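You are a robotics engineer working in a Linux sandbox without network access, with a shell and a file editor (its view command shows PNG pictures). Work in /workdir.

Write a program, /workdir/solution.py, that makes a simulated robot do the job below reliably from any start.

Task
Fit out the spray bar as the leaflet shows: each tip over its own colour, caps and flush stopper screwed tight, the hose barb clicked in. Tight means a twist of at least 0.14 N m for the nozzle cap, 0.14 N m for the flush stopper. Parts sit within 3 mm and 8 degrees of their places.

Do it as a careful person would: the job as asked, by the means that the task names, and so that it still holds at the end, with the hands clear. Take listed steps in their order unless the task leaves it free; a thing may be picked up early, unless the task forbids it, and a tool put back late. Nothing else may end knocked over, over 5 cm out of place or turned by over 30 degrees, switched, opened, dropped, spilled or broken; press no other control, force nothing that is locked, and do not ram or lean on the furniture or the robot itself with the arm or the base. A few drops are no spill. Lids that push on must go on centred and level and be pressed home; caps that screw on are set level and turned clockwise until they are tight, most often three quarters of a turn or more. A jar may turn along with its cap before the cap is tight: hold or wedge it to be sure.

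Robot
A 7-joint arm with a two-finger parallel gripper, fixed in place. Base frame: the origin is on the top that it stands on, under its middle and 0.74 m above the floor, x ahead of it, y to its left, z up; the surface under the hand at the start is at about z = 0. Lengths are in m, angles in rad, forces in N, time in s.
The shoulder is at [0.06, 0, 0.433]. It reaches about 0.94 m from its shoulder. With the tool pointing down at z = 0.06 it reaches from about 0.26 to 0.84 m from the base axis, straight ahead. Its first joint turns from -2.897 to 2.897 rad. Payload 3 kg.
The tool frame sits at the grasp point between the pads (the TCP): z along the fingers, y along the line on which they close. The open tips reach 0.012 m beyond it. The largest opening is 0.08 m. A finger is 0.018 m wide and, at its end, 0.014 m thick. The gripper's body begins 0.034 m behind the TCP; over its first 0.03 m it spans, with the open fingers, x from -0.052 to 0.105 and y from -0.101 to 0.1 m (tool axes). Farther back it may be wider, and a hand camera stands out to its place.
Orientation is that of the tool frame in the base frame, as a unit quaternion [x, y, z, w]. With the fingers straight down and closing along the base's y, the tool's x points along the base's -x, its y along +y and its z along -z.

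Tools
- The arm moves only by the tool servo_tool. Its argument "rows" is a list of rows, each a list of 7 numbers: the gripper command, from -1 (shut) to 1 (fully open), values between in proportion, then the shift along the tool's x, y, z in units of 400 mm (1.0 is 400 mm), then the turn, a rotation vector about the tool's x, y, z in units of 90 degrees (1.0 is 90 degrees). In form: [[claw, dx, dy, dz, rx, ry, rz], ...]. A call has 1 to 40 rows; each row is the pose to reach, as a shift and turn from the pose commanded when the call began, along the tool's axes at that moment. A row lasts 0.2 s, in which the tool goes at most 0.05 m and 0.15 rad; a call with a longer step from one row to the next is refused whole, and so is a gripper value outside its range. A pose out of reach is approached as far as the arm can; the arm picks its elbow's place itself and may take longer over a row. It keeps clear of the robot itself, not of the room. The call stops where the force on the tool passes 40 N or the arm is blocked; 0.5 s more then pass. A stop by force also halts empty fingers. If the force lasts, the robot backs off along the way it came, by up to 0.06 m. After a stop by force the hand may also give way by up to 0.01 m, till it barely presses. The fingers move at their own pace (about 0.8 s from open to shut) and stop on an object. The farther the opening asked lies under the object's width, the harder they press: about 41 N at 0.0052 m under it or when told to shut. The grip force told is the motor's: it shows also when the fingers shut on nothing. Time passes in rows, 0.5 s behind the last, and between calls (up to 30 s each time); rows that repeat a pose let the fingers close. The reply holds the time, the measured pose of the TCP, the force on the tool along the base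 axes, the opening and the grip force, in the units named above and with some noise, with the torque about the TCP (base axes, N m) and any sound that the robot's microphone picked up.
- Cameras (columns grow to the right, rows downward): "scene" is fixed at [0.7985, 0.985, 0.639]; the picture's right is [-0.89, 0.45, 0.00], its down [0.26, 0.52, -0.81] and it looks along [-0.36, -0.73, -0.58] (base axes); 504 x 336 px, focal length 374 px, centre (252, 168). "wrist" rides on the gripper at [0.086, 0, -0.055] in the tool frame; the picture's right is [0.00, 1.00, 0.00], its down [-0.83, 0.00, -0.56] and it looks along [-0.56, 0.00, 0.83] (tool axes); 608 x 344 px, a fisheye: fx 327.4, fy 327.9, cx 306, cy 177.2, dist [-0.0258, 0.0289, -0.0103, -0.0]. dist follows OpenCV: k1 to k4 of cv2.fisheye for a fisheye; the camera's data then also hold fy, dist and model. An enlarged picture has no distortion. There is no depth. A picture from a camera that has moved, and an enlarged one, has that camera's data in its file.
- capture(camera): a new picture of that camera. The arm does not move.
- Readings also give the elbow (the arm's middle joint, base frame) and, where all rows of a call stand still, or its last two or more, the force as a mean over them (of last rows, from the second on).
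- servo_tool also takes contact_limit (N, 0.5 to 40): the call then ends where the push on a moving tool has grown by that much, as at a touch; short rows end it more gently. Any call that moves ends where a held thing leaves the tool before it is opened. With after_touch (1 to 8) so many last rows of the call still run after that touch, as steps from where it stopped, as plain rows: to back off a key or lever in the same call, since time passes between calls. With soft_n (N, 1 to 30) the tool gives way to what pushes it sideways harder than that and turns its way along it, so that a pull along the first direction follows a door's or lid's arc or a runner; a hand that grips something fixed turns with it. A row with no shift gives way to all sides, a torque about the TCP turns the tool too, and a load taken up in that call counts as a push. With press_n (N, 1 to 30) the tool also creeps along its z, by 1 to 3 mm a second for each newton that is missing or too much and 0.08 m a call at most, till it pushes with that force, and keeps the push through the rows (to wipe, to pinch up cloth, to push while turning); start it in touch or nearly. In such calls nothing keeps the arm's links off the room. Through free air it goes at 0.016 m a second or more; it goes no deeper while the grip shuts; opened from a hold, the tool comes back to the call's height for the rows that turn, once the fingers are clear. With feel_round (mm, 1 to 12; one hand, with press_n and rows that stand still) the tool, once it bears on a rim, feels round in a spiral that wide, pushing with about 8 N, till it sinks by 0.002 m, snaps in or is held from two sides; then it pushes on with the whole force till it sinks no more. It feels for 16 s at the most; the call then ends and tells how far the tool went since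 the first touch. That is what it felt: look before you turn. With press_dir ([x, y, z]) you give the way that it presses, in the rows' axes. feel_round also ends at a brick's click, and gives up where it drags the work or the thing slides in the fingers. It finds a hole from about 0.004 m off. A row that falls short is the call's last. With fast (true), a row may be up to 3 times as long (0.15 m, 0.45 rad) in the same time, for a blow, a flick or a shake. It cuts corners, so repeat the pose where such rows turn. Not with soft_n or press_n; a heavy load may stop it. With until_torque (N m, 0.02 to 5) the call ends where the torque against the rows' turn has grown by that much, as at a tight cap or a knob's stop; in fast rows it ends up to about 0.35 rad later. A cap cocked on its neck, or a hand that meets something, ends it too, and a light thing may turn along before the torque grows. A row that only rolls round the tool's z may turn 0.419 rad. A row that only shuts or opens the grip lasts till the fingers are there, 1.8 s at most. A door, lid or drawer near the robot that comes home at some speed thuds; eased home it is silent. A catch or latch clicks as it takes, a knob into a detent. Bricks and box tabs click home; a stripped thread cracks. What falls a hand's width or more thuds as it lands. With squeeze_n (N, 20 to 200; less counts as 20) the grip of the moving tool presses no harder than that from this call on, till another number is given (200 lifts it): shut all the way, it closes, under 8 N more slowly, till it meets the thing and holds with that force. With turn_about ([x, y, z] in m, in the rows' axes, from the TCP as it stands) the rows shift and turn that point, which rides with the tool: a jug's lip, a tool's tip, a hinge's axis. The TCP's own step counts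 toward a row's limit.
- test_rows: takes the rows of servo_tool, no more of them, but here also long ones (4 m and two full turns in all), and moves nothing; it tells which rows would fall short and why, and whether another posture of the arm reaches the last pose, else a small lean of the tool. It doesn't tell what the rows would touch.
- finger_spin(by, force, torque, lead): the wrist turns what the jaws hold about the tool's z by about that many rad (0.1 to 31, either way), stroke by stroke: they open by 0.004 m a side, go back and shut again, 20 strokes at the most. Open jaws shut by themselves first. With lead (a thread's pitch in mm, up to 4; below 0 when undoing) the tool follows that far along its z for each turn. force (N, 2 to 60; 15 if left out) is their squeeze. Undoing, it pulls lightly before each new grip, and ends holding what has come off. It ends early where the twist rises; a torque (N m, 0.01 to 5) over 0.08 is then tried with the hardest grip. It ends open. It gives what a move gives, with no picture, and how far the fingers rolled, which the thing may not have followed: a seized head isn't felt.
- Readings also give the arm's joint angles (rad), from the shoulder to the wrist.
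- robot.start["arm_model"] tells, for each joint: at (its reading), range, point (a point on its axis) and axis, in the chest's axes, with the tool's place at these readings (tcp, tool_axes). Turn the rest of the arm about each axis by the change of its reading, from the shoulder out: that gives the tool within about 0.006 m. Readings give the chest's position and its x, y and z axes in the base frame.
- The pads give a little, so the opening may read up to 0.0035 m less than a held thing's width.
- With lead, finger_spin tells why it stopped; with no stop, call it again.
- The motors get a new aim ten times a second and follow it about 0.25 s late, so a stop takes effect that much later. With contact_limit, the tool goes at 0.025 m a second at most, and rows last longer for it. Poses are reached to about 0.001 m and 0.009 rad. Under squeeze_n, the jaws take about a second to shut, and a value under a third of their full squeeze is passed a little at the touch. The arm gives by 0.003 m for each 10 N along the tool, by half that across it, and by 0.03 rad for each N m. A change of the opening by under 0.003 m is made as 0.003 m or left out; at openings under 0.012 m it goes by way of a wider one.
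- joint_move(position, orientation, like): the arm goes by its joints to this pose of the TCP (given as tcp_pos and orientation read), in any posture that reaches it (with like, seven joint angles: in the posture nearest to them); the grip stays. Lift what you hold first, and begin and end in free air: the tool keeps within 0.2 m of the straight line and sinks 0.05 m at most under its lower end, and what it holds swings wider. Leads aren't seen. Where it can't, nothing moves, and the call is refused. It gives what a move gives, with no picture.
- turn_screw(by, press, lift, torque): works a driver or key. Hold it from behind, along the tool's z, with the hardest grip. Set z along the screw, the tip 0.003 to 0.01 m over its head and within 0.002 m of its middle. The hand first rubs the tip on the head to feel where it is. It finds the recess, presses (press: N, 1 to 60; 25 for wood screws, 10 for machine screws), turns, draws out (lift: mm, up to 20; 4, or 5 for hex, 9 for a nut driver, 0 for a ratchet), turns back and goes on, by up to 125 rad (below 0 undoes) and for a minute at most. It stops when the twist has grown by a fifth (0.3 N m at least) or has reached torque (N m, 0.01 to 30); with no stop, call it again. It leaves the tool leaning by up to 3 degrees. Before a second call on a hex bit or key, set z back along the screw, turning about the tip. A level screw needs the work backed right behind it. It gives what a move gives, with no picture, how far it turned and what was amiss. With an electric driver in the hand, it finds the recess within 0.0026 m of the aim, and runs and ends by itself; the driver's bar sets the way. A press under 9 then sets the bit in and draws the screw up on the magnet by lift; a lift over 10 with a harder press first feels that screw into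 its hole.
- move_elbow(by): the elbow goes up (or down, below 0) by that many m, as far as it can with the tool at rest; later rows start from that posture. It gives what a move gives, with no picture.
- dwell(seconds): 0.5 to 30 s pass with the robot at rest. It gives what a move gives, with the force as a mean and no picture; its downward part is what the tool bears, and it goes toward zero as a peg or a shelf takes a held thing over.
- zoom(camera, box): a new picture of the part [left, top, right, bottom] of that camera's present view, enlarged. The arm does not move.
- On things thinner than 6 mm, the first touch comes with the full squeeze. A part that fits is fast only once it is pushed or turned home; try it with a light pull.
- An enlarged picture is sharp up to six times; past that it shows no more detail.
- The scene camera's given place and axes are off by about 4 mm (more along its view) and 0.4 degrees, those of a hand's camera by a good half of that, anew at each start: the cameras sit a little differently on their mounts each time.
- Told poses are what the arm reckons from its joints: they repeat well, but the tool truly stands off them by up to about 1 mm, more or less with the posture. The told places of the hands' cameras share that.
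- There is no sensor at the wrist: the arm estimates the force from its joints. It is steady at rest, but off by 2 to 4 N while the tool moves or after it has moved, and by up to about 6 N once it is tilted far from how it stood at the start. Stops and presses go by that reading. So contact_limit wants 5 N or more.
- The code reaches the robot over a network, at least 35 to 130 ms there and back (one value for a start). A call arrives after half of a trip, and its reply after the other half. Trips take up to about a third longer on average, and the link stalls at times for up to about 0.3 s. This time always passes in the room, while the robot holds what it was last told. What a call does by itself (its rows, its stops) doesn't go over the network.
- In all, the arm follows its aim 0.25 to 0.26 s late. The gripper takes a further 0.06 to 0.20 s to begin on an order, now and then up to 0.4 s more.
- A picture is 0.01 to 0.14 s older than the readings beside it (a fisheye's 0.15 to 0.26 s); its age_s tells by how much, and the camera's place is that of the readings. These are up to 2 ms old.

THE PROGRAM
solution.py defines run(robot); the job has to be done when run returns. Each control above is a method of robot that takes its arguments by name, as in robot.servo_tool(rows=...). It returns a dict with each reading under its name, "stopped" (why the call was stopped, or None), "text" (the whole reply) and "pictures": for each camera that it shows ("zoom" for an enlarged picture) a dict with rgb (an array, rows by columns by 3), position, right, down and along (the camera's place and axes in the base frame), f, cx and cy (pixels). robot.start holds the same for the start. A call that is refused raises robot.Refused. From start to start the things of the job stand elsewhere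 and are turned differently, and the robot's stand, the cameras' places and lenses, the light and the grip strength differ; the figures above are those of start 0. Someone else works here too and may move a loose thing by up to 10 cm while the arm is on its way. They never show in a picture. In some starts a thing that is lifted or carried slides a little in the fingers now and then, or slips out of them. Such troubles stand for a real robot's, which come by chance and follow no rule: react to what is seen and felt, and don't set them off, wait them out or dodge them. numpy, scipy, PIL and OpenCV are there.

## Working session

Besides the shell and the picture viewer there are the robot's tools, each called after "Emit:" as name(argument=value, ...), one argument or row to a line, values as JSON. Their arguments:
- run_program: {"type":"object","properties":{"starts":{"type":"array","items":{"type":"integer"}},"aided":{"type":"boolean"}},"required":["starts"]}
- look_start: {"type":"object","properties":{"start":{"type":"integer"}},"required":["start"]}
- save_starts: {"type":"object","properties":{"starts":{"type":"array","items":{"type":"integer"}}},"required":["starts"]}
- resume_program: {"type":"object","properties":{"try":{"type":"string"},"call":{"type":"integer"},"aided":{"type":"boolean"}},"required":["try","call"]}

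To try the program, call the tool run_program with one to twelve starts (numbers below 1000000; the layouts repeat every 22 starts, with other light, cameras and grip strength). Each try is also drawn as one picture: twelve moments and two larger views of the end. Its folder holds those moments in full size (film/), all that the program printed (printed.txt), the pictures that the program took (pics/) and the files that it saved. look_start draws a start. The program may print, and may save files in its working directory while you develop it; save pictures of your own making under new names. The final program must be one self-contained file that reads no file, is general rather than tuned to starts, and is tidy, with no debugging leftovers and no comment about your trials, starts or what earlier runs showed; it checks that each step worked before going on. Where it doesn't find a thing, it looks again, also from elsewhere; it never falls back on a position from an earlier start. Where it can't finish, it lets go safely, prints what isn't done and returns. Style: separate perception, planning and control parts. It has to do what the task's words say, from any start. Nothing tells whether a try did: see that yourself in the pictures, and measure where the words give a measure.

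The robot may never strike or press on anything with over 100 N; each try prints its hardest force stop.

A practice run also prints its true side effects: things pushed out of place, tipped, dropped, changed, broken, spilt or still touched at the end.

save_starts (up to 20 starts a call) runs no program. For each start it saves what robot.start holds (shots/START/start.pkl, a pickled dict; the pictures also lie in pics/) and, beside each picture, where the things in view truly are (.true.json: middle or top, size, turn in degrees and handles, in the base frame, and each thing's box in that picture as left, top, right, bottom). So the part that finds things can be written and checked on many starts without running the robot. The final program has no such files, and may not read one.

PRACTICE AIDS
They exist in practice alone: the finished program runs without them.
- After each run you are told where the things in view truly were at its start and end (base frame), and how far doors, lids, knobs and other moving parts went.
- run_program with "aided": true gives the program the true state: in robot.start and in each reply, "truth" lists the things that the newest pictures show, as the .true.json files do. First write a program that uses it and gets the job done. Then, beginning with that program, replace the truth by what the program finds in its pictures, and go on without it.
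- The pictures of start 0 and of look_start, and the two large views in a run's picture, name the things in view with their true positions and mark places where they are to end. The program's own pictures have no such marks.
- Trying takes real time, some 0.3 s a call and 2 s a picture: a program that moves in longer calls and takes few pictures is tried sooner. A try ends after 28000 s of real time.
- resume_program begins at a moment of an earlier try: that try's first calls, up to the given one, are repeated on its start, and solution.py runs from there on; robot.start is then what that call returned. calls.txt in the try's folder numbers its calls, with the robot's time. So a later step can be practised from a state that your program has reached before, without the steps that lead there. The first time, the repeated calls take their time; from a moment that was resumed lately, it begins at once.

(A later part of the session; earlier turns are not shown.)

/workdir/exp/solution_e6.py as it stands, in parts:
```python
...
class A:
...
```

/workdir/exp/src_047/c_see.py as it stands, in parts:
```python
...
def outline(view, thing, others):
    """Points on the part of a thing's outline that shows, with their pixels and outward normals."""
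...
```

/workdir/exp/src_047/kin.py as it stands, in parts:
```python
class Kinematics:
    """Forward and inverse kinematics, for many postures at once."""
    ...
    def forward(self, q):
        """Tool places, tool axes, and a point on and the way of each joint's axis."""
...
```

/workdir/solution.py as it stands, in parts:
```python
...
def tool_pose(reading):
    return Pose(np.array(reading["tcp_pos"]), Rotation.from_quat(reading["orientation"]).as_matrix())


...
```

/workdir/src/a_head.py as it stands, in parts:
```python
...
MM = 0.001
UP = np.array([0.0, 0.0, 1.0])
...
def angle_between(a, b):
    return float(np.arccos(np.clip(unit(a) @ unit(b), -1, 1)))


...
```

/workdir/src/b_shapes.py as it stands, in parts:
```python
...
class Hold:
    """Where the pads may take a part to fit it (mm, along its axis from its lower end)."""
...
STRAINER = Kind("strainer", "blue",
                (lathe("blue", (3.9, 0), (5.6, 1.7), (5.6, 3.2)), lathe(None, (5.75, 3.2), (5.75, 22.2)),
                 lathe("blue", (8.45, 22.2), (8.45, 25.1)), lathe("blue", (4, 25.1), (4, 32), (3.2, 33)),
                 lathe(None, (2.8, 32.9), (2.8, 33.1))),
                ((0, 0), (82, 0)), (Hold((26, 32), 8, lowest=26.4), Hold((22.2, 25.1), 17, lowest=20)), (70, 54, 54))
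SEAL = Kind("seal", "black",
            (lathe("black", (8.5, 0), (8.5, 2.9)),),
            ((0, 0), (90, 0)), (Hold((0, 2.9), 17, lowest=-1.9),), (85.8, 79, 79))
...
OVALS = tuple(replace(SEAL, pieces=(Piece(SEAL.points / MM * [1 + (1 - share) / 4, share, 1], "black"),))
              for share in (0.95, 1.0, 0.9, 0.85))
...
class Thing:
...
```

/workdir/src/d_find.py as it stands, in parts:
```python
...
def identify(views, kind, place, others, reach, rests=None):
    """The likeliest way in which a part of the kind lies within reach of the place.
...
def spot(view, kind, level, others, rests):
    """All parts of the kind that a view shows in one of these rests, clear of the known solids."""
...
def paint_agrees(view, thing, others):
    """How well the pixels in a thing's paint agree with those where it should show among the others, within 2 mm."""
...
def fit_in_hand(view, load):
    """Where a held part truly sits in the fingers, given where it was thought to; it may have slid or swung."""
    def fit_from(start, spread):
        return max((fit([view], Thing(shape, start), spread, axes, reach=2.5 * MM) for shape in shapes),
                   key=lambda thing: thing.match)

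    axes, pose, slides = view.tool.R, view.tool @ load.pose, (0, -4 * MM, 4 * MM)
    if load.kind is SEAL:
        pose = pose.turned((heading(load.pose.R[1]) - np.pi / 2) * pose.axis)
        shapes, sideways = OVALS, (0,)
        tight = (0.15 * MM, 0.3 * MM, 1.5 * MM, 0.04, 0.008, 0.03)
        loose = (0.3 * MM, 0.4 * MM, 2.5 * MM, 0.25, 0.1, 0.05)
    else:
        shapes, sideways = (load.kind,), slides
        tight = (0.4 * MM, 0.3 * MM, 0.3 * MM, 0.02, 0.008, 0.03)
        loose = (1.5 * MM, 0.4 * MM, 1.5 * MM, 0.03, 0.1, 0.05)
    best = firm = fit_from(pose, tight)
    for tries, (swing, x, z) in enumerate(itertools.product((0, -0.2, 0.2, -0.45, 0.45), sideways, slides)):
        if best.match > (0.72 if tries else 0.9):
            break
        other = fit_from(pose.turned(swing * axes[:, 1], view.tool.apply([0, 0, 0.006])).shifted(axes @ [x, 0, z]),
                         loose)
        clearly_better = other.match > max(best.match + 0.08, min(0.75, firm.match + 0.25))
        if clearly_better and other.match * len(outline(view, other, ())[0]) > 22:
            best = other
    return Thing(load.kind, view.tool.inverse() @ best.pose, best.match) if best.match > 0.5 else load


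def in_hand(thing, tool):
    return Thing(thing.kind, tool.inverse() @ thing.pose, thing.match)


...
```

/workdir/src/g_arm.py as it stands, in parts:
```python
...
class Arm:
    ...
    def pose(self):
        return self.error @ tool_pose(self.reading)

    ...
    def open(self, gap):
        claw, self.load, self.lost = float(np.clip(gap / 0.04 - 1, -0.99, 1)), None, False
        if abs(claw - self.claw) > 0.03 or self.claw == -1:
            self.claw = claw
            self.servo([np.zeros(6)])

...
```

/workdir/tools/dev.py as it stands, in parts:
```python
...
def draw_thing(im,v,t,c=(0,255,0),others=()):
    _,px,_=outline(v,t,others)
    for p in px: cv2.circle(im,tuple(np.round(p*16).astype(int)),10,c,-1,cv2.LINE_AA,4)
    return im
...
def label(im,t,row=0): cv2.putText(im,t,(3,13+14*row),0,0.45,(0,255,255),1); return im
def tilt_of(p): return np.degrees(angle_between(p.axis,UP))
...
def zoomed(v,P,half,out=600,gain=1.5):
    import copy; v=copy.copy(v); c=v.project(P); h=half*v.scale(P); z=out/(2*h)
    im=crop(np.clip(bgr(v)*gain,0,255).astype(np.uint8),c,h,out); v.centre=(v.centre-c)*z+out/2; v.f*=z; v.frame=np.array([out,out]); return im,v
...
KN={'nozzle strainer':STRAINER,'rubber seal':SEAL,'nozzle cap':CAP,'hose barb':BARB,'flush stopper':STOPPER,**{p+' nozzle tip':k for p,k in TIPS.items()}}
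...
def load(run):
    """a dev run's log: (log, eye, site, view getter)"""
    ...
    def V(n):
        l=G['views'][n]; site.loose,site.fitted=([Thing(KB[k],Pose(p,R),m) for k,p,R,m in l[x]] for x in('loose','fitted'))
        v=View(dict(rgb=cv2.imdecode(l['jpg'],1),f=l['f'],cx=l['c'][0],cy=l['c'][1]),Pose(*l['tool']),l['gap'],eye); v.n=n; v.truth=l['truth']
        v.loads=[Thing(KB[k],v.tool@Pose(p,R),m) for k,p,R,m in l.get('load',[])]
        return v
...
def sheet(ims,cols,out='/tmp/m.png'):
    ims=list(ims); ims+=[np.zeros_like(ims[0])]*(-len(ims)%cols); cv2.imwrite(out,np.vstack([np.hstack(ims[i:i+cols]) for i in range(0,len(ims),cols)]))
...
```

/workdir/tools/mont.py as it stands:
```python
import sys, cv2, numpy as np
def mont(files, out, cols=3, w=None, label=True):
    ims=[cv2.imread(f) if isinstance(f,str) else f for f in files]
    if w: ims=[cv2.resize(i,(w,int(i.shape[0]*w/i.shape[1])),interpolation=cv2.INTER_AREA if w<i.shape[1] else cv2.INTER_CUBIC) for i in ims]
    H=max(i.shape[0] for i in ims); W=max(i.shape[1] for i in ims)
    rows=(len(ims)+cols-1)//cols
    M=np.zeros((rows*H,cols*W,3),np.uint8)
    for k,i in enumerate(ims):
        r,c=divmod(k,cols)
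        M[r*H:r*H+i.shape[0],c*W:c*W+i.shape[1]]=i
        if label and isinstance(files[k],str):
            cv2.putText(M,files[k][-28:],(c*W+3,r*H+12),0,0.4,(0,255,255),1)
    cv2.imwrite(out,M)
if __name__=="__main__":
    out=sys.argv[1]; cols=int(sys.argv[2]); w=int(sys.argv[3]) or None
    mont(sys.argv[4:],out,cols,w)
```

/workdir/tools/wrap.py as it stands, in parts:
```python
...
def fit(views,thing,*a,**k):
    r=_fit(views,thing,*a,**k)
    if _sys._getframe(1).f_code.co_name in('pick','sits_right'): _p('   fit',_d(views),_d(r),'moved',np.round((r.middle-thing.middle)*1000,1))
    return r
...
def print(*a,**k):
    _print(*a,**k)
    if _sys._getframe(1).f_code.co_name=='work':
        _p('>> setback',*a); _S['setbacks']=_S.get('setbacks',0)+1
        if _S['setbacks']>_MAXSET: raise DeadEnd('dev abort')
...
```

```bash
cd /workdir && export PYTHONPATH=$PYTHONPATH:. OPENBLAS_NUM_THREADS=1 && cat > /tmp/x.py <<'EOF'
exec(open('tools/dev.py').read())
C='025_start120 73,027_start124 102,027_start127 30,027_start130 126,027_start131 30,039_start173 43,039_start173 98,039_start173 120,039_start173 182,041_start181 104,041_start181 105,041_start183 101,042_start193 163,042_start195 177,042_start195 191,046_start210 85,046_start214 62,049_start244 235,049_start247 30,050_start249 218,050_start250 147,050_start252 58,050_start252 136,050_start252 155'
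tight = (0.4 * MM, 0.3 * MM, 0.3 * MM, 0.02, 0.008, 0.03); ims=[]
for c in C.split(','):
    r,n=c.split(); G,eye,site,V=load(r); v=V(int(n)); A=v.loads[0]
    T=[t for t in v.truth if t['name'] in KN and KN[t['name']] is A.kind and np.linalg.norm(np.array(t['centre'])-v.tool.p)<0.04][0]
    F=fit([v],A,tight,v.tool.R,reach=2.5*MM); B=fit_in_hand(v,in_hand(A,v.tool)); B=Thing(B.kind,v.tool@B.pose,B.match)
    e=lambda x:np.linalg.norm(np.array(T['centre'])-x.middle)*1000
    print(c,A.kind.name,'firm m%.2f a%.2f e%.1f | new m%.2f a%.2f e%.1f d%.1f ang%.0f'%(F.match,paint_agrees(v,F,()),e(F),B.match,paint_agrees(v,B,()),e(B),1000*np.linalg.norm(A.middle-B.middle),np.degrees(angle_between(A.pose.axis,B.pose.axis))))
    if e(B)>e(F)+1:
        im,w=zoomed(v,A.middle,0.028,380); draw_thing(im,w,F,(0,0,255)); draw_thing(im,w,B); ims.append(label(im,c))
sheet(ims,4)
EOF
python3 /tmp/x.py
```

```text
025_start120 73 purple tip firm m0.00 a0.52 e6.2 | new m0.98 a0.78 e0.7 d6.0 ang2
027_start124 102 hose barb firm m0.70 a0.55 e1.2 | new m0.95 a0.57 e0.6 d1.6 ang6
027_start127 30 strainer firm m1.00 a0.88 e2.2 | new m1.00 a0.88 e2.2 d0.7 ang1
027_start130 126 flush stopper firm m0.92 a0.96 e1.4 | new m0.92 a0.96 e1.4 d1.6 ang0
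027_start131 30 strainer firm m0.00 a0.46 e5.5 | new m1.00 a0.46 e5.5 d0.0 ang0
039_start173 43 strainer firm m0.59 a0.85 e1.1 | new m0.59 a0.85 e1.1 d0.1 ang0
039_start173 98 strainer firm m0.53 a0.76 e0.7 | new m0.76 a0.81 e1.8 d2.5 ang5
039_start173 120 strainer firm m0.61 a0.78 e1.7 | new m0.84 a0.84 e1.1 d0.8 ang9
039_start173 182 strainer firm m0.57 a0.77 e0.7 | new m0.78 a0.81 e2.6 d3.0 ang8
041_start181 104 hose barb firm m0.64 a0.40 e0.5 | new m0.87 a0.42 e4.2 d3.7 ang8
041_start181 105 hose barb firm m0.57 a0.42 e3.9 | new m0.98 a0.43 e1.1 d4.8 ang8
041_start183 101 purple tip firm m0.51 a0.69 e1.0 | new m0.82 a0.76 e4.7 d3.9 ang4
042_start193 163 hose barb firm m0.12 a0.37 e2.4 | new m0.98 a0.41 e0.5 d2.5 ang3
042_start195 177 cap firm m0.64 a0.77 e0.3 | new m0.77 a0.80 e2.0 d2.1 ang2
042_start195 191 hose barb firm m0.68 a0.36 e0.6 | new m0.76 a0.35 e3.0 d3.4 ang5
046_start210 85 purple tip firm m0.67 a0.81 e0.6 | new m0.77 a0.88 e5.1 d4.7 ang4
046_start214 62 yellow tip firm m0.63 a0.57 e0.5 | new m0.81 a0.60 e2.4 d2.8 ang10
049_start244 235 flush stopper firm m0.72 a0.67 e1.5 | new m0.81 a0.60 e3.4 d2.6 ang4
049_start247 30 strainer firm m0.68 a0.65 e2.1 | new m0.92 a0.69 e0.7 d2.3 ang3
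050_start249 218 hose barb firm m0.22 a0.25 e1.9 | new m0.52 a0.24 e0.6 d1.4 ang10
050_start250 147 cap firm m0.62 a0.86 e0.9 | new m0.75 a0.90 e2.6 d2.4 ang3
050_start252 58 strainer firm m0.00 a0.85 e1.1 | new m1.00 a0.60 e6.5 d5.4 ang24
050_start252 136 purple tip firm m0.58 a0.79 e0.6 | new m0.88 a0.81 e5.2 d4.8 ang1
050_start252 155 cap firm m0.95 a0.96 e1.2 | new m0.95 a0.96 e1.2 d1.5 ang0
```

View /tmp/m.png

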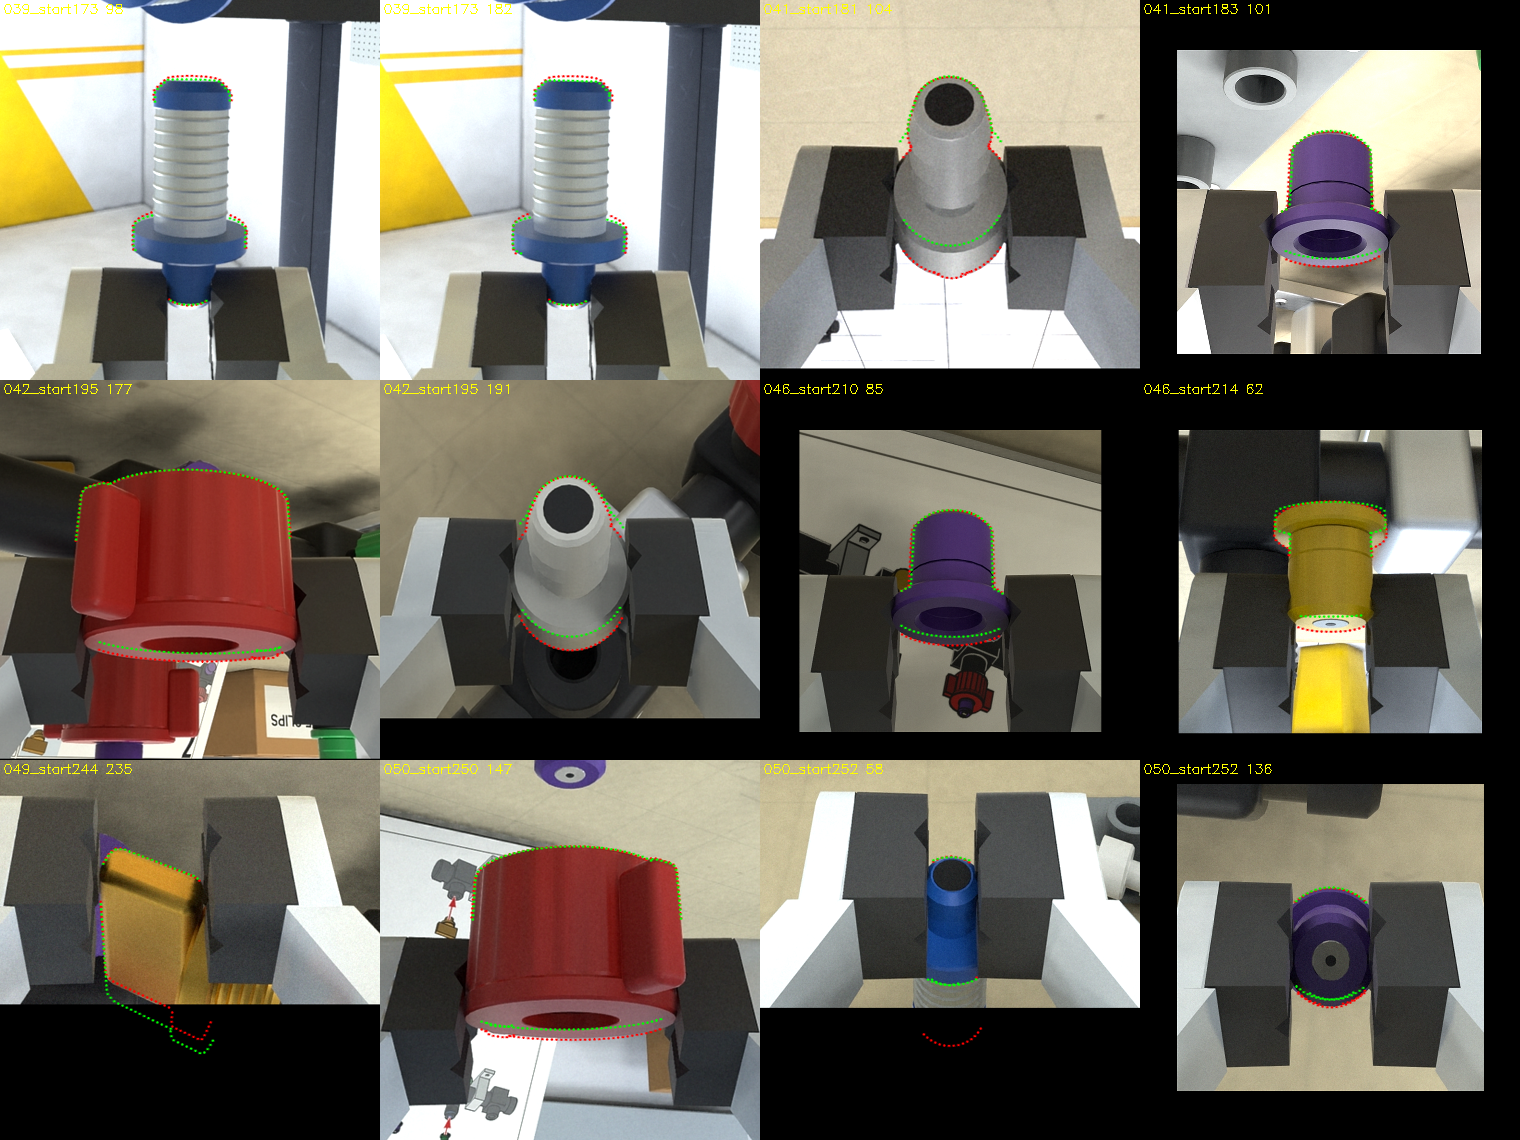

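```bash
cd /workdir && export PYTHONPATH=$PYTHONPATH:. OPENBLAS_NUM_THREADS=1 && python3 - <<'EOF'
from tools.ed import sub
sub('d_find.py',
'''        shapes, sideways = OVALS, (0,)
''','''        shapes, sideways, enough = OVALS, (0,), 0.9
''',
'''        shapes, sideways = (load.kind,), slides
''','''        shapes, sideways, enough = (load.kind,), slides, 0.5
''',
'''        if best.match > (0.72 if tries else 0.9):
''','''        if best.match > (0.72 if tries else enough):
''',
'''        if clearly_better and other.match * len(outline(view, other, ())[0]) > 22:
            best = other
''','''        if (clearly_better and other.match * len(outline(view, other, ())[0]) > 22
                and (load.kind is SEAL or paint_agrees(view, other, ()) > paint_agrees(view, firm, ()) - 0.1)):
            best = other
''')
sub('b_shapes.py',
'''                ((0, 0), (82, 0)), (Hold((26, 32), 8, lowest=26.4), Hold((22.2, 25.1), 17, lowest=20)), (70, 54, 54))
''','''                ((0, 0), (82, 0), (180, 0)),
                (Hold((26, 32), 8, lowest=26.4), Hold((22.2, 25.1), 17, lowest=20)), (70, 54, 54))
''')
EOF
python3 /tmp/x.py | awk '{print $1,$2,$3,$4,$(NF-8),$(NF-7),$(NF-6),$(NF-2)}' | column -c 200; n=$(grep -n "setback strainer, third nozzle: it doesn" runs/050_start252/trace.txt | head -1 | cut -d: -f1); tail -n +$((n-4)) runs/050_start252/trace.txt | grep -E "^>>|view [0-9]+( |$)|examine" | grep -v take_in | head -12 | cut -c1-200
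```

```text
     #225 view 67
>> setback strainer, third nozzle: it doesn't sit right
>> do strainer first nozzle
>> check_seat <strainer [442.1 137.9  70.3] fl53.8 tilt0 yaw45 m1.00>
     #228 view 68 TRUE nozzle strainer [0.442, 0.138, 0.071] tilt0 yaw-60.0 z[0.054, 0.087]
>> do strainer middle nozzle
>> check_seat <strainer [505.8 201.6  70.3] fl53.8 tilt0 yaw-13 m1.00>
     #230 view 69 TRUE nozzle strainer [0.506, 0.201, 0.071] tilt0 yaw-112.0 z[0.054, 0.087]
>> do strainer third nozzle
     #232 view 70
     #235 view 71
   examine <strainer [569.4 265.2  92.3] fl75.8 tilt0 yaw45 m1.00> -> None (10.8s)bash: column: command not found
Traceback (most recent call last):
  File "/tmp/x.py", line 12, in <module>
    sheet(ims,4)
    ~~~~~^^^^^^^
  File "<string>", line 65, in sheet
IndexError: list index out of range
```

```bash
cd /workdir && export PYTHONPATH=$PYTHONPATH:. OPENBLAS_NUM_THREADS=1 && sed -i 's/^sheet(ims,4)//' /tmp/x.py && python3 /tmp/x.py | awk '{printf "%s %s e %s -> %s;  ", $1,$2,$(NF-7),$(NF-2)}'; echo; cat > /tmp/y.py <<'EOF'
exec(open('tools/dev.py').read())
def d(t): return t and (np.round(t.middle*1000,1),round(t.floor*1000,1),round(tilt_of(t.pose)),round(t.match,2))
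G,eye,site,V=load('050_start253'); vs=[V(26),V(27),V(28)]
for k in (1,2,3): print(d(identify(vs[:k],STRAINER,np.array([0.761,-0.135,0]),site.fixtures,0.02)))
print([d(t) for t in spot(V(25),STRAINER,0.002,site.fixtures,STRAINER.rests)])
G,eye,site,V=load('050_start252'); vs=[V(70),V(71)]
t=identify(vs[:1],STRAINER,np.array([0.5694,0.2652,0.0758]),site.fixtures,0.02); print(d(t))
for rest in STRAINER.rests+STRAINER.slants:
    print(rest,d(identify(vs[:1],STRAINER,np.array([0.5694,0.2652,0.0758]),site.fixtures,0.02,[rest])),d(identify(vs,STRAINER,t.middle*[1,1,0]+t.floor*UP,site.fixtures,0.012,[rest])))
ims=[]
for v in vs:
    im,w=zoomed(v,np.array([0.563,0.269,0.081]),0.04,500); draw_thing(im,w,t); ims.append(im)
sheet(ims,2)
EOF
python3 /tmp/y.py
```

```text
025_start120 73 e e6.2 -> e0.7;  027_start124 102 e e1.2 -> e1.2;  027_start127 30 e e2.2 -> e2.2;  027_start130 126 e e1.4 -> e1.4;  027_start131 30 e e5.5 -> e5.5;  039_start173 43 e e1.1 -> e1.1;  039_start173 98 e e0.7 -> e0.7;  039_start173 120 e e1.7 -> e1.7;  039_start173 182 e e0.7 -> e0.7;  041_start181 104 e e0.5 -> e0.5;  041_start181 105 e e3.9 -> e3.9;  041_start183 101 e e1.0 -> e1.0;  042_start193 163 e e2.4 -> e0.5;  042_start195 177 e e0.3 -> e0.3;  042_start195 191 e e0.6 -> e0.6;  046_start210 85 e e0.6 -> e0.6;  046_start214 62 e e0.5 -> e0.5;  049_start244 235 e e1.5 -> e1.5;  049_start247 30 e e2.1 -> e2.1;  050_start249 218 e e1.9 -> e0.6;  050_start250 147 e e0.9 -> e0.9;  050_start252 58 e e1.1 -> e1.1;  050_start252 136 e e0.6 -> e0.6;  050_start252 155 e e1.2 -> e1.2;  
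(array([ 761.4, -134.1,   17.2]), 0.7, 180, np.float64(0.84))
(array([ 761.4, -134.2,   17.2]), 0.6, 180, np.float64(0.79))
(array([ 761.7, -134.4,   17.2]), 0.6, 180, np.float64(0.81))
[(array([753. ,  20.3,  17.1]), 0.6, 0, np.float64(0.7)), (array([ 760. , -132.9,   18. ]), 1.5, 180, np.float64(0.85)), (array([594.3,   8.4,  10.2]), 2.6, 82, np.float64(0.65))]
(array([563.3, 269.7,  81.9]), 73.6, 89, np.float64(0.8))
(0, 0) (array([576.6, 269.5,  92.6]), 76.1, 0, np.float64(0.3)) None
(82, 0) (array([563.3, 269.7,  81.9]), 73.6, 89, np.float64(0.8)) None
(180, 0) (array([581.8, 268.9,  91.9]), 75.4, 180, np.float64(0.21)) None
(28, 0) (array([579. , 263.3,  90.1]), 74.8, 39, np.float64(0.36)) None
(55, 0) (array([576.7, 259.9,  86. ]), 73.0, 56, np.float64(0.32)) None
(128, 0) (array([561.5, 269. ,  78.5]), 67.0, 119, np.float64(0.61)) None
(152, 0) (array([573.5, 267. ,  90.5]), 74.4, 153, np.float64(0.43)) None
```

```bash
cd /workdir && cat src/[a-z]_*.py > /tmp/base.py && cat /tmp/base.py - > solution.py <<'EOF'

def run(robot):
    np.set_printoptions(precision=2,suppress=True)
    def show(tag,r): print(tag,np.array(r['joint angles']),'elbow',np.array(r['elbow']),'tcp',np.round(r['tcp_pos'],3),r['stopped'],[l for l in r['text'].split('\n') if 'reach' in l or 'elbow ' in l or 'joints allow' in l])
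    show('start',robot.start)
    def up(r,h):
        R=tool_pose(r).R; return [[0,*(R.T@UP*h*k/8/0.4).tolist(),0,0,0] for k in range(1,9)]
    print(robot.test_rows(rows=up(robot.start,0.12))['text'][:600])
    r=robot.move_elbow(by=0.3); show('elbow up',r)
    print(robot.test_rows(rows=up(r,0.12))['text'][:600])
    r=robot.servo_tool(rows=up(r,0.12)); show('up',r)
EOF
```

```text
(no output)
```

Emit:
resume_program(
  try="050_start248",
  call=660,
  aided=true,
)

```text
start 248: the program ran to its end; ended at 1252 s after 4 calls; force stops 0; side effects: none; picture: runs/051_start248/film.png
truly, at the start (base frame, m): nozzle strainer middle [0.623, 0.217, 0.017], turned 140.0 degrees; rubber seal middle [0.682, 0.548, 0.017], turned -135.0 degrees; green nozzle tip middle [0.458, 0.153, 0.008], turned 0.0 degrees; nozzle strainer middle [0.624, 0.291, 0.017], turned -82.0 degrees; rubber seal middle [0.647, 0.513, 0.017], turned -135.0 degrees; purple nozzle tip middle [0.299, 0.042, 0.013], turned -54.0 degrees; nozzle strainer middle [0.576, 0.636, 0.017], turned -62.0 degrees; rubber seal middle [0.612, 0.477, 0.017], turned -135.0 degrees; yellow nozzle tip middle [0.373, 0.044, 0.008], turned 90.0 degrees; nozzle cap middle [0.411, -0.005, 0.01], turned -138.0 degrees; nozzle cap middle [0.301, 0.249, 0.01], turned 173.0 degrees; nozzle cap middle [0.178, 0.047, 0.01], turned -23.0 degrees; hose barb middle [0.345, -0.032, 0.009], turned 110.0 degrees; flush stopper middle [0.522, 0.308, 0.008], turned 164.0 degrees; orange nozzle tip middle [0.249, 0.016, 0.019], turned -135.0 degrees; measuring jug middle [0.353, -0.382, 0.073], turned -152.0 degrees
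truly, at the end (base frame, m): green nozzle tip middle [0.498, 0.335, 0.084], turned 15.0 degrees; purple nozzle tip middle [0.432, 0.239, 0.007], turned 27.0 degrees; nozzle strainer middle [0.457, 0.368, 0.008], turned -54.0 degrees; yellow nozzle tip middle [0.371, 0.208, 0.09], turned 106.0 degrees; nozzle cap middle [0.371, 0.209, 0.078], turned -119.0 degrees; nozzle cap middle [0.301, 0.249, 0.01], turned 173.0 degrees; nozzle cap middle [0.215, 0.376, 0.01], turned 160.0 degrees; hose barb middle [0.345, -0.032, 0.009], turned 110.0 degrees; flush stopper middle [0.522, 0.308, 0.008], turned 164.0 degrees; orange nozzle tip middle [0.249, 0.016, 0.019], turned -135.0 degrees
start [ 2.21  0.83 -0.76  2.62 -0.39 -0.12  2.02] elbow [-0.06  0.25  0.6 ] tcp [0.2  0.37 0.06] None ["out of reach, approached as far as the arm can: row 1 (row 1: the arm would meet the robot's body; short by 0.02 m and 0.017 rad)", "joints allow a turn about the tool's z of: [0.0, -6.283]"]
would fall short: row 2, 3, 4, 5, 6, 7, 8 (row 2: the arm would meet the robot's body; short by 0.014 m and 0.0 rad; another posture of the arm reaches the last pose)
elbow up [ 2.21  0.83 -0.76  2.62 -0.39 -0.12  2.02] elbow [-0.06  0.25  0.6 ] tcp [0.2  0.37 0.06] None ['out of reach, approached as far as the arm can: row 1']
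would fall short: row 2, 3, 4, 5, 6, 7, 8 (row 2: the arm would meet the robot's body; short by 0.014 m and 0.0 rad; another posture of the arm reaches the last pose)
up [ 2.24  0.83 -0.78  2.63 -0.37 -0.11  2.01] elbow [-0.06  0.25  0.6 ] tcp [0.2  0.37 0.07] stopped in row 2: the arm was blocked (arm near the robot's body); the commanded pose is now the measured one ["out of reach, approached as far as the arm can: row 2 (row 2: the arm would meet the robot's body; short by 0.014 m and 0.0 rad)", "joints allow a turn about the tool's z of: [0.0, -6.283]"]
```

```bash
cd /workdir && export PYTHONPATH=$PYTHONPATH:. OPENBLAS_NUM_THREADS=1 && sed -n 200,270p src/b_shapes.py; grep -h "robot's body\|near the robot" runs/0[2-5]*/trace.txt | grep -o "out of reach.*\|stopped.*\|would fall.*" | sed 's/[0-9.]\+//g' | cut -c1-110 | sort | uniq -c; grep -l "robot's body\|near the robot" runs/0[2-5]*/trace.txt | tr '\n' ' '; python3 tools/mont.py /tmp/m.png 2 1400 $(ls runs/051_start248/film/*.png | tail -2)
```

```text
def block(x, y, z):
    return Piece(corners(x, y, z), None)


# The bar's frame lies on the table under the middle nozzle, x towards IN, y towards the knobs.
BAR = ([rod(0, (0, 0, 32.5), 11, (-195, 195))]
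       + [rod(0, (0, 0, 32.5), 12.5, ends) for ends in ((-203, -190), (190, 203))]
       + [block((p.along - 14, p.along + 14), (-16, 16), (16.5, 52)) for p in NOZZLES]
       + [block((p.along - 13, p.along + 13), (-15.5, 15.5), (17.5, 49)) for p in (FLUSH, INLET)]
       + [rod(2, (p.along, 0, 0), 11.5, (48, p.top)) for p in PORTS]
       + [rod(1, (p.along, 0, 32.5), radius, ends) for p in NOZZLES
          for radius, ends in ((7.5, (15, 26)), (12.5, (25, 38)))]
       + [block((x - 9, x + 9), (-17.5, 17.5), (0, 49)) for x in (-130, 130)]
       + [block((x - 9, x + 9), (-36, 36), (0, 6)) for x in (-130, 130)])

PLATE = 5 * MM
SHOULDER = 15.2 * MM         # of the pegs that the seals lie on


@dataclass(frozen=True)
class Rack:
    """A plate with pegs and sockets, screwed to the table square to the bar (mm, in the bar's axes)."""
    place: tuple
    size: tuple
    studs: tuple             # x, y, radius and height of each, from the plate's middle

    @cached_property
    def pieces(self):
        """The plate is drawn a little low, since the fingers may go right down to it."""
        return (block(*((-side / 2, side / 2) for side in self.size), (0, PLATE / MM - 1.3)),
                *(rod(2, (x, y, 0), radius, (PLATE / MM, top)) for x, y, radius, top in self.studs))


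RACKS = (Rack((320, -10), (140, 110),
              tuple((x, *stud) for x in (-50, 0, 50) for stud in ((31, 5.5, 15), (31, 3.6, 20), (-30, 9.1, 16)))),
         Rack((-334.5, -49.5), (175, 49),
              tuple((x, 0, *stud) for x in (-67.5, -22.5, 22.5, 67.5) for stud in ((5.8, 11), (3.6, 16)))),
         Rack((0, -115), (102, 46), ((-26, 0, 9.2, 13), (26, 0, 8.4, 19))))

# The leaflet's frame lies under the middle of its lower edge, y towards the reader.
LEAFLET_WIDTH, LEAFLET_SLOPE = 0.42, np.array([0, -0.187, 0.265])
LEAFLET = Piece(np.vstack([corners((-212, 212), (2, -195), (0,)), corners((-212, 212), (-185, -195), (267,))]), None)

# What stands beside and behind the leaflet is not looked at, so the arm stays out of there; then comes the wall.
BEYOND = (block((-900, 900), (-900, -360), (0, 260)), block((-900, 900), (-900, -490), (0, 1200)))

# One finger in the tool's axes, from its pad's face outwards.
FINGER = Piece(np.vstack([corners((-9.2, 9.2), (0, 14), (12.5, -5)),
                          corners((-10.5, 10.5), (3, 26.5), (-24, -40))]), None)
# Three straight edges of a finger's dark pad, by their ends: at the tip, on the outside and at the rear.
PAD_EDGES = np.array([[(7.08, 2.5, 11.11), (7.08, 7, 11.11)],
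                      [(8.75, 9.45, 6), (8.75, 9.45, -3.5)],
                      [(-8.92, 6, -5.22), (-8.92, 1.5, -5.22)]]) * MM
HAND = (block((-20, 20), (-102, 101), (-60, -34)), block((-31, 31), (-102, 101), (-108, -60)),
        block((-52, -29), (-17, 17), (-81, -45)),
        Piece([(x, y, z) for x, z in ((96, -47), (109, -67), (72, -63), (85, -83), (30, -86), (30, -98))
               for y in (-13, 13)], None))


def fingers(tool, gap):
    return [(FINGER, tool @ Pose(R @ [0, gap / 2, 0], R)) for R in (np.eye(3), np.diag([-1.0, -1.0, 1.0]))]


# The robot's stand in the base frame, and the berth that the hand has to give its body.
STAND = [(piece, Pose(np.zeros(3), np.eye(3))) for piece in (
    block((-200, 157), (-137, 227), (64, 107)), rod(2, (0, 0, 0), 125, (0, 240)),
    rod(2, (60, 0, 0), 70, (240, 500)), rod(2, (-150, 170, 0), 40, (100, 1200)))]
BERTH = (rod(2, (60, 0, 0), 98, (100, 500)), Pose(np.zeros(3), np.eye(3)))
    188 out of reach, approached as far as the arm can: row  (row : the arm would meet the robot's body; short by "] (
      1 stopped in row : the arm was blocked (arm near the robot's body); the commanded pose is now the measured one"]
      3 stopped on the way: stopped in row : the arm was blocked (arm near the robot's body); the commanded pose is no
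runs/025_start119/trace.txt runs/050_start248/trace.txt 
```

```bash
cd /workdir && export PYTHONPATH=$PYTHONPATH:. OPENBLAS_NUM_THREADS=1 && cat > /tmp/y.py <<'EOF'
exec(open('tools/dev.py').read())
D=[]
for r in sorted(glob.glob('runs/04[0-69]*')+glob.glob('runs/050*')):
    try: G=pickle.load(open(r+'/log.pkl','rb'))
    except Exception: continue
    K=Kinematics(G['start']); q=np.array([l['q'] for l in G['views']]); P=K.forward(q)[2]
    for n,(e,qq) in enumerate(zip(P[:,3],q)): D.append((np.hypot(e[0]+0.15,e[1]-0.17),r[5:],n,qq,e))
D.sort(key=lambda x:x[0]); print(len(D))
for d in D[:8]: print('%.3f'%d[0],d[1],d[2],np.round(d[3],2),np.round(d[4],2))
print(K.forward(np.array([2.21,0.83,-0.76,2.62,-0.39,-0.12,2.02]))[2][0])
EOF
python3 /tmp/y.py; grep -B6 -A3 "near the robot" runs/025_start119/trace.txt | head -14 | cut -c1-200; grep -h -B2 -A3 "REFUSED" runs/0{49,50}*/trace.txt | grep -E "steer dq|servo" | awk '/steer dq/{print last; print} {last=$0}' | cut -c1-130 | head -50
```

```text
7908
0.115 041_start181 19 [ 2.84  0.54 -1.92  2.91  0.47  0.67  1.81] [-0.05  0.12  0.72]
0.148 046_start212 119 [ 2.2   0.63 -1.04  2.82  1.62  0.53 -3.52] [-0.01  0.22  0.66]
0.152 046_start209 4 [-0.45 -0.65 -0.02  2.81 -0.08  1.57 -0.09] [-0.05  0.05  0.73]
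0.153 050_start253 4 [-0.45 -0.64 -0.02  2.82 -0.07  1.57 -0.09] [-0.05  0.05  0.74]
0.158 042_start187 4 [-0.43 -0.63 -0.02  2.81 -0.06  1.56 -0.07] [-0.05  0.05  0.74]
0.173 045_start100 0 [ 0.01 -1.05 -0.    2.87 -0.01  0.72 -3.14] [-0.17 -0.    0.66]
0.173 045_start100 1 [ 0.01 -1.05 -0.    2.87 -0.01  0.72 -3.14] [-0.17 -0.    0.66]
0.175 050_start250 190 [ 1.98  0.84 -0.56  2.37  2.41 -0.02 -0.83] [-0.01  0.28  0.59]
[[ 0.06    0.      0.433 ]
 [ 0.06    0.      0.433 ]
 [-0.0791  0.1871  0.6463]
 [-0.0576  0.2535  0.6022]
 [ 0.1395  0.2919  0.2646]
 [ 0.1395  0.2919  0.2646]
 [ 0.1564  0.3707  0.1519]]
   #301 joint_move REFUSED it found no way there; nothing moved
     #302 servo 20  t548 [271.4 -10.9  95.3] F [-1.5, 1.2, -0.7] Mz 0.06 gap 55.6 q7 -0.668   (2.6s)
     #303 servo 20  t552 [286.9  -2.5  97.9] F [-2.8, 0.1, -1.4] Mz -0.03 gap 55.6 q7 -0.721   (2.5s)
     #304 servo 20  t557 [303.9   1.6 106.5] F [-1.6, -0.2, -1.0] Mz -0.04 gap 55.6 q7 -0.812   (2.5s)
     #305 servo 20  t561 [320.6   2.5 121. ] F [-1.7, -0.8, -2.3] Mz -0.08 gap 55.6 q7 -0.976   (2.3s)
     #306 servo 20  t566 [336.8  -2.4 141.5] F [-1.6, 0.4, -1.7] Mz -0.01 gap 55.6 q7 -1.264   (2.5s)
     #307 servo 20  t571 [348.3 -11.4 162.9] F [-1.4, 0.7, -1.6] Mz 0.08 gap 55.6 q7 -1.915  ["stopped in row 19: the arm was blocked (arm near the robot's body); the commanded pose is now the measure
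  ! go Setback stopped on the way: stopped in row 19: the arm was blocked (arm near the robot's body); the commanded pose is now the measured one
  ! examine Setback stopped on the way: stopped in row 19: the arm was blocked (arm near the robot's body); the commanded pose is now the measured one
>> setback cap, middle nozzle: stopped on the way: stopped in row 19: the arm was blocked (arm near the robot's body); the commanded pose is now the measured one
     #308 joint 0  t574 [ 257.7 -282.9   97.6] F [-0.2, 0.1, -1.5] Mz 0.07 gap 55.6 q7 -0.536 qerr0.03  (2.0s)
   go [30] -> <way [ 257.9 -282.9   97.8] c0.2 pitch-9 yaw40 n1 gap56> (2.0s)
     #309 view 83
     #76 servo 7  t163 [318.8  33.4 146.1] F [2.1, 0.9, -0.6] Mz 0.11 gap 79.6 q7 0.394   (1.3s)
   steer dq [-0.4  -0.07  0.39  0.09  0.48  0.06  0.2 ] qoff 0.27 
     #78 servo 1  t164 [322.3  38.1 130.7] F [1.1, -1.0, -0.6] Mz 0.19 gap 79.6 q7 0.574   (0.6s)
   steer dq [-0.17  0.22  0.01 -0.1  -0.57  0.1   0.41] qoff 0.37 
     #838 servo 4  t1566 [ 154.4 -181.9  171.5] F [-0.5, 1.2, -0.3] Mz -0.03 gap 11.0 q7 0.778   (3.0s)
   steer dq [-0.36 -0.26  0.31  0.06  0.28 -0.22 -0.32] qoff 0.13 
     #840 servo 25  t1569 [ 190.1 -240.8  159.6] F [0.0, 1.5, -1.1] Mz 0.01 gap 0.0 q7 0.335  ['heard: thud', 'stopped in row 13: 
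   steer dq [ 1.1  -0.2  -0.45  0.09 -1.3   0.39 -1.6 ] qoff 1.16 stopped in row 13: the held thing left the tool; the commanded p
     #1321 servo 5  t2466 [297.5 209.6 171.4] F [0.2, 1.6, -0.9] Mz 0.01 gap 28.6 q7 -2.527   (1.7s)
   steer dq [ 0.06 -0.43  0.    0.24 -0.49  0.07  0.62] qoff 0.11 
     #1324 servo 10  t2474 [350.7  37.4 361.4] F [-0.1, 1.2, -2.5] Mz 0.17 gap 28.6 q7 0.396   (3.2s)
   steer dq [-1.02 -0.1  -0.31 -0.13 -0.46  1.47  2.91] qoff 0.35 
     #173 servo 12  t326 [311.9 280.7 199.9] F [0.1, 0.0, -0.4] Mz -0.22 gap 6.6 q7 0.534   (3.3s)
   steer dq [ 0.22 -0.58 -0.22  0.39 -0.57  0.13 -0.48] qoff 0.09 
     #176 servo 7  t334 [440.3 270.9 179.5] F [-0.2, -0.2, 1.0] Mz -0.07 gap 6.6 q7 -2.515   (2.8s)
   steer dq [-0.22  0.7  -0.24 -0.99  0.58  1.31 -3.33] qoff 0.62 
     #652 servo 8  t1228 [351.1  78.1 200.1] F [0.1, -0.8, 0.4] Mz 0.07 gap 28.3 q7 0.834   (3.8s)
   steer dq [ 0.04 -0.44  0.08 -0.08  0.15  0.05 -0.06] qoff 0.10 
     #654 servo 18  t1232 [439.8 337.7 342.6] F [1.7, -0.8, 1.2] Mz 0.08 gap 28.3 q7 1.082   (6.7s)
   steer dq [ 1.13 -0.39 -0.73  0.05 -1.46  0.71  0.27] qoff 0.60 
     #657 servo 21  t1241 [201.8 372.7 171.6] F [0.2, 1.6, -0.1] Mz -0.06 gap 28.3 q7 1.998   (9.2s)
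   steer dq [ 0.97  1.11 -0.54  0.13  0.87 -0.79 -0.3 ] qoff 1.21 
     #77 servo 4  t166 [ 590.8 -221.5  178.3] F [-1.0, 1.1, -0.9] Mz -0.07 gap 6.6 q7 1.035   (1.6s)
   steer dq [-0.01 -0.2  -0.    0.06 -0.11  0.13  0.08] qoff 0.06 
     #79 servo 23  t171 [ 309.  -164.9  179.1] F [-0.2, 0.3, -0.6] Mz 0.03 gap 6.6 q7 0.489   (5.5s)
   steer dq [-0.81 -0.19  0.71  0.38  2.55 -0.93 -0.85] qoff 0.31 
     #80 servo 2  t172 [ 308.8 -165.3  138.6] F [-0.6, 1.9, 0.9] Mz 0.13 gap 6.6 q7 0.677   (1.1s)
   steer dq [ 0.   -0.18 -0.    0.08 -0.03  0.09  0.01] qoff 0.02 
     #219 servo 12  t434 [ 412.  -230.7  171.4] F [0.6, 1.5, 0.3] Mz 0.12 gap 16.2 q7 -0.283   (4.5s)
   steer dq [-0.28 -0.22  0.2   0.4   0.93 -0.42 -0.88] qoff 0.52 
     #767 servo 4  t1573 [ 197.7 -319.7  171.9] F [-0.9, 0.1, -0.4] Mz 0.05 gap 29.4 q7 -0.967   (2.2s)
   steer dq [ 0.02 -0.39  0.    0.1   0.1   0.29 -0.08] qoff 0.09 
     #770 servo 5  t1580 [ 309.5 -165.1  175.8] F [-1.5, -0.3, 0.0] Mz 0.06 gap 29.4 q7 0.368   (2.3s)
   steer dq [ 0.26  0.23  0.43 -0.37  2.8  -0.56  1.08] qoff 0.25 
     #928 servo 5  t1858 [408.  -19.5 172.2] F [-2.0, 0.4, -1.0] Mz 0.21 gap 28.8 q7 -3.499   (3.0s)
   steer dq [ 0.   -0.32  0.02  0.1   0.12  0.2  -0.15] qoff 0.04 
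     #855 servo 4  t1597 [278.2 300.5 171.8] F [2.5, 1.9, -0.5] Mz -0.09 gap 28.8 q7 -0.881   (2.0s)
   steer dq [-0.11 -0.36  0.03  0.08 -0.03 -0.24 -0.17] qoff 0.12 
     #858 servo 1  t1604 [386.3  73.1 363.2] F [1.2, -2.0, -3.5] Mz 0.24 gap 28.8 q7 0.426   (1.4s)
   steer dq [-2.38 -0.49  0.59  0.23 -1.08  2.02  1.3 ] qoff 0.73 
   steer dq [-2.38 -0.49  0.59  0.23 -1.08  2.02  1.3 ] qoff 0.73 
   steer dq [ 0.   -0.17  0.    0.06  0.05  0.1  -0.03] qoff 0.03 
     #127 servo 17  t254 [358.9 -65.2 178.5] F [-1.5, 0.1, -0.9] Mz 0.01 gap 6.5 q7 -0.298   (4.3s)
   steer dq [-0.22 -0.23  0.13  0.44  1.47 -0.58 -0.03] qoff 0.33 
     #128 servo 2  t255 [359.  -65.8 138.8] F [0.5, 0.0, -2.7] Mz -0.03 gap 6.5 q7 -0.12   (1.1s)
   steer dq [ 0.01 -0.19 -0.    0.11 -0.04  0.07  0.01] qoff 0.02 
     #282 servo 20  t556 [360.  -63.8 178.2] F [0.9, 0.1, -1.0] Mz -0.25 gap 15.5 q7 0.422   (7.2s)
   steer dq [-0.21 -0.36  0.24  0.66  1.28 -0.67 -0.44] qoff 0.45 
     #570 servo 6  t1059 [ 258.4 -293.1  200.4] F [1.8, -0.7, -2.3] Mz -0.01 gap 29.3 q7 1.264   (2.4s)
   steer dq [-0.07 -0.48  0.14 -0.04  0.    0.52  0.2 ] qoff 0.03 
```

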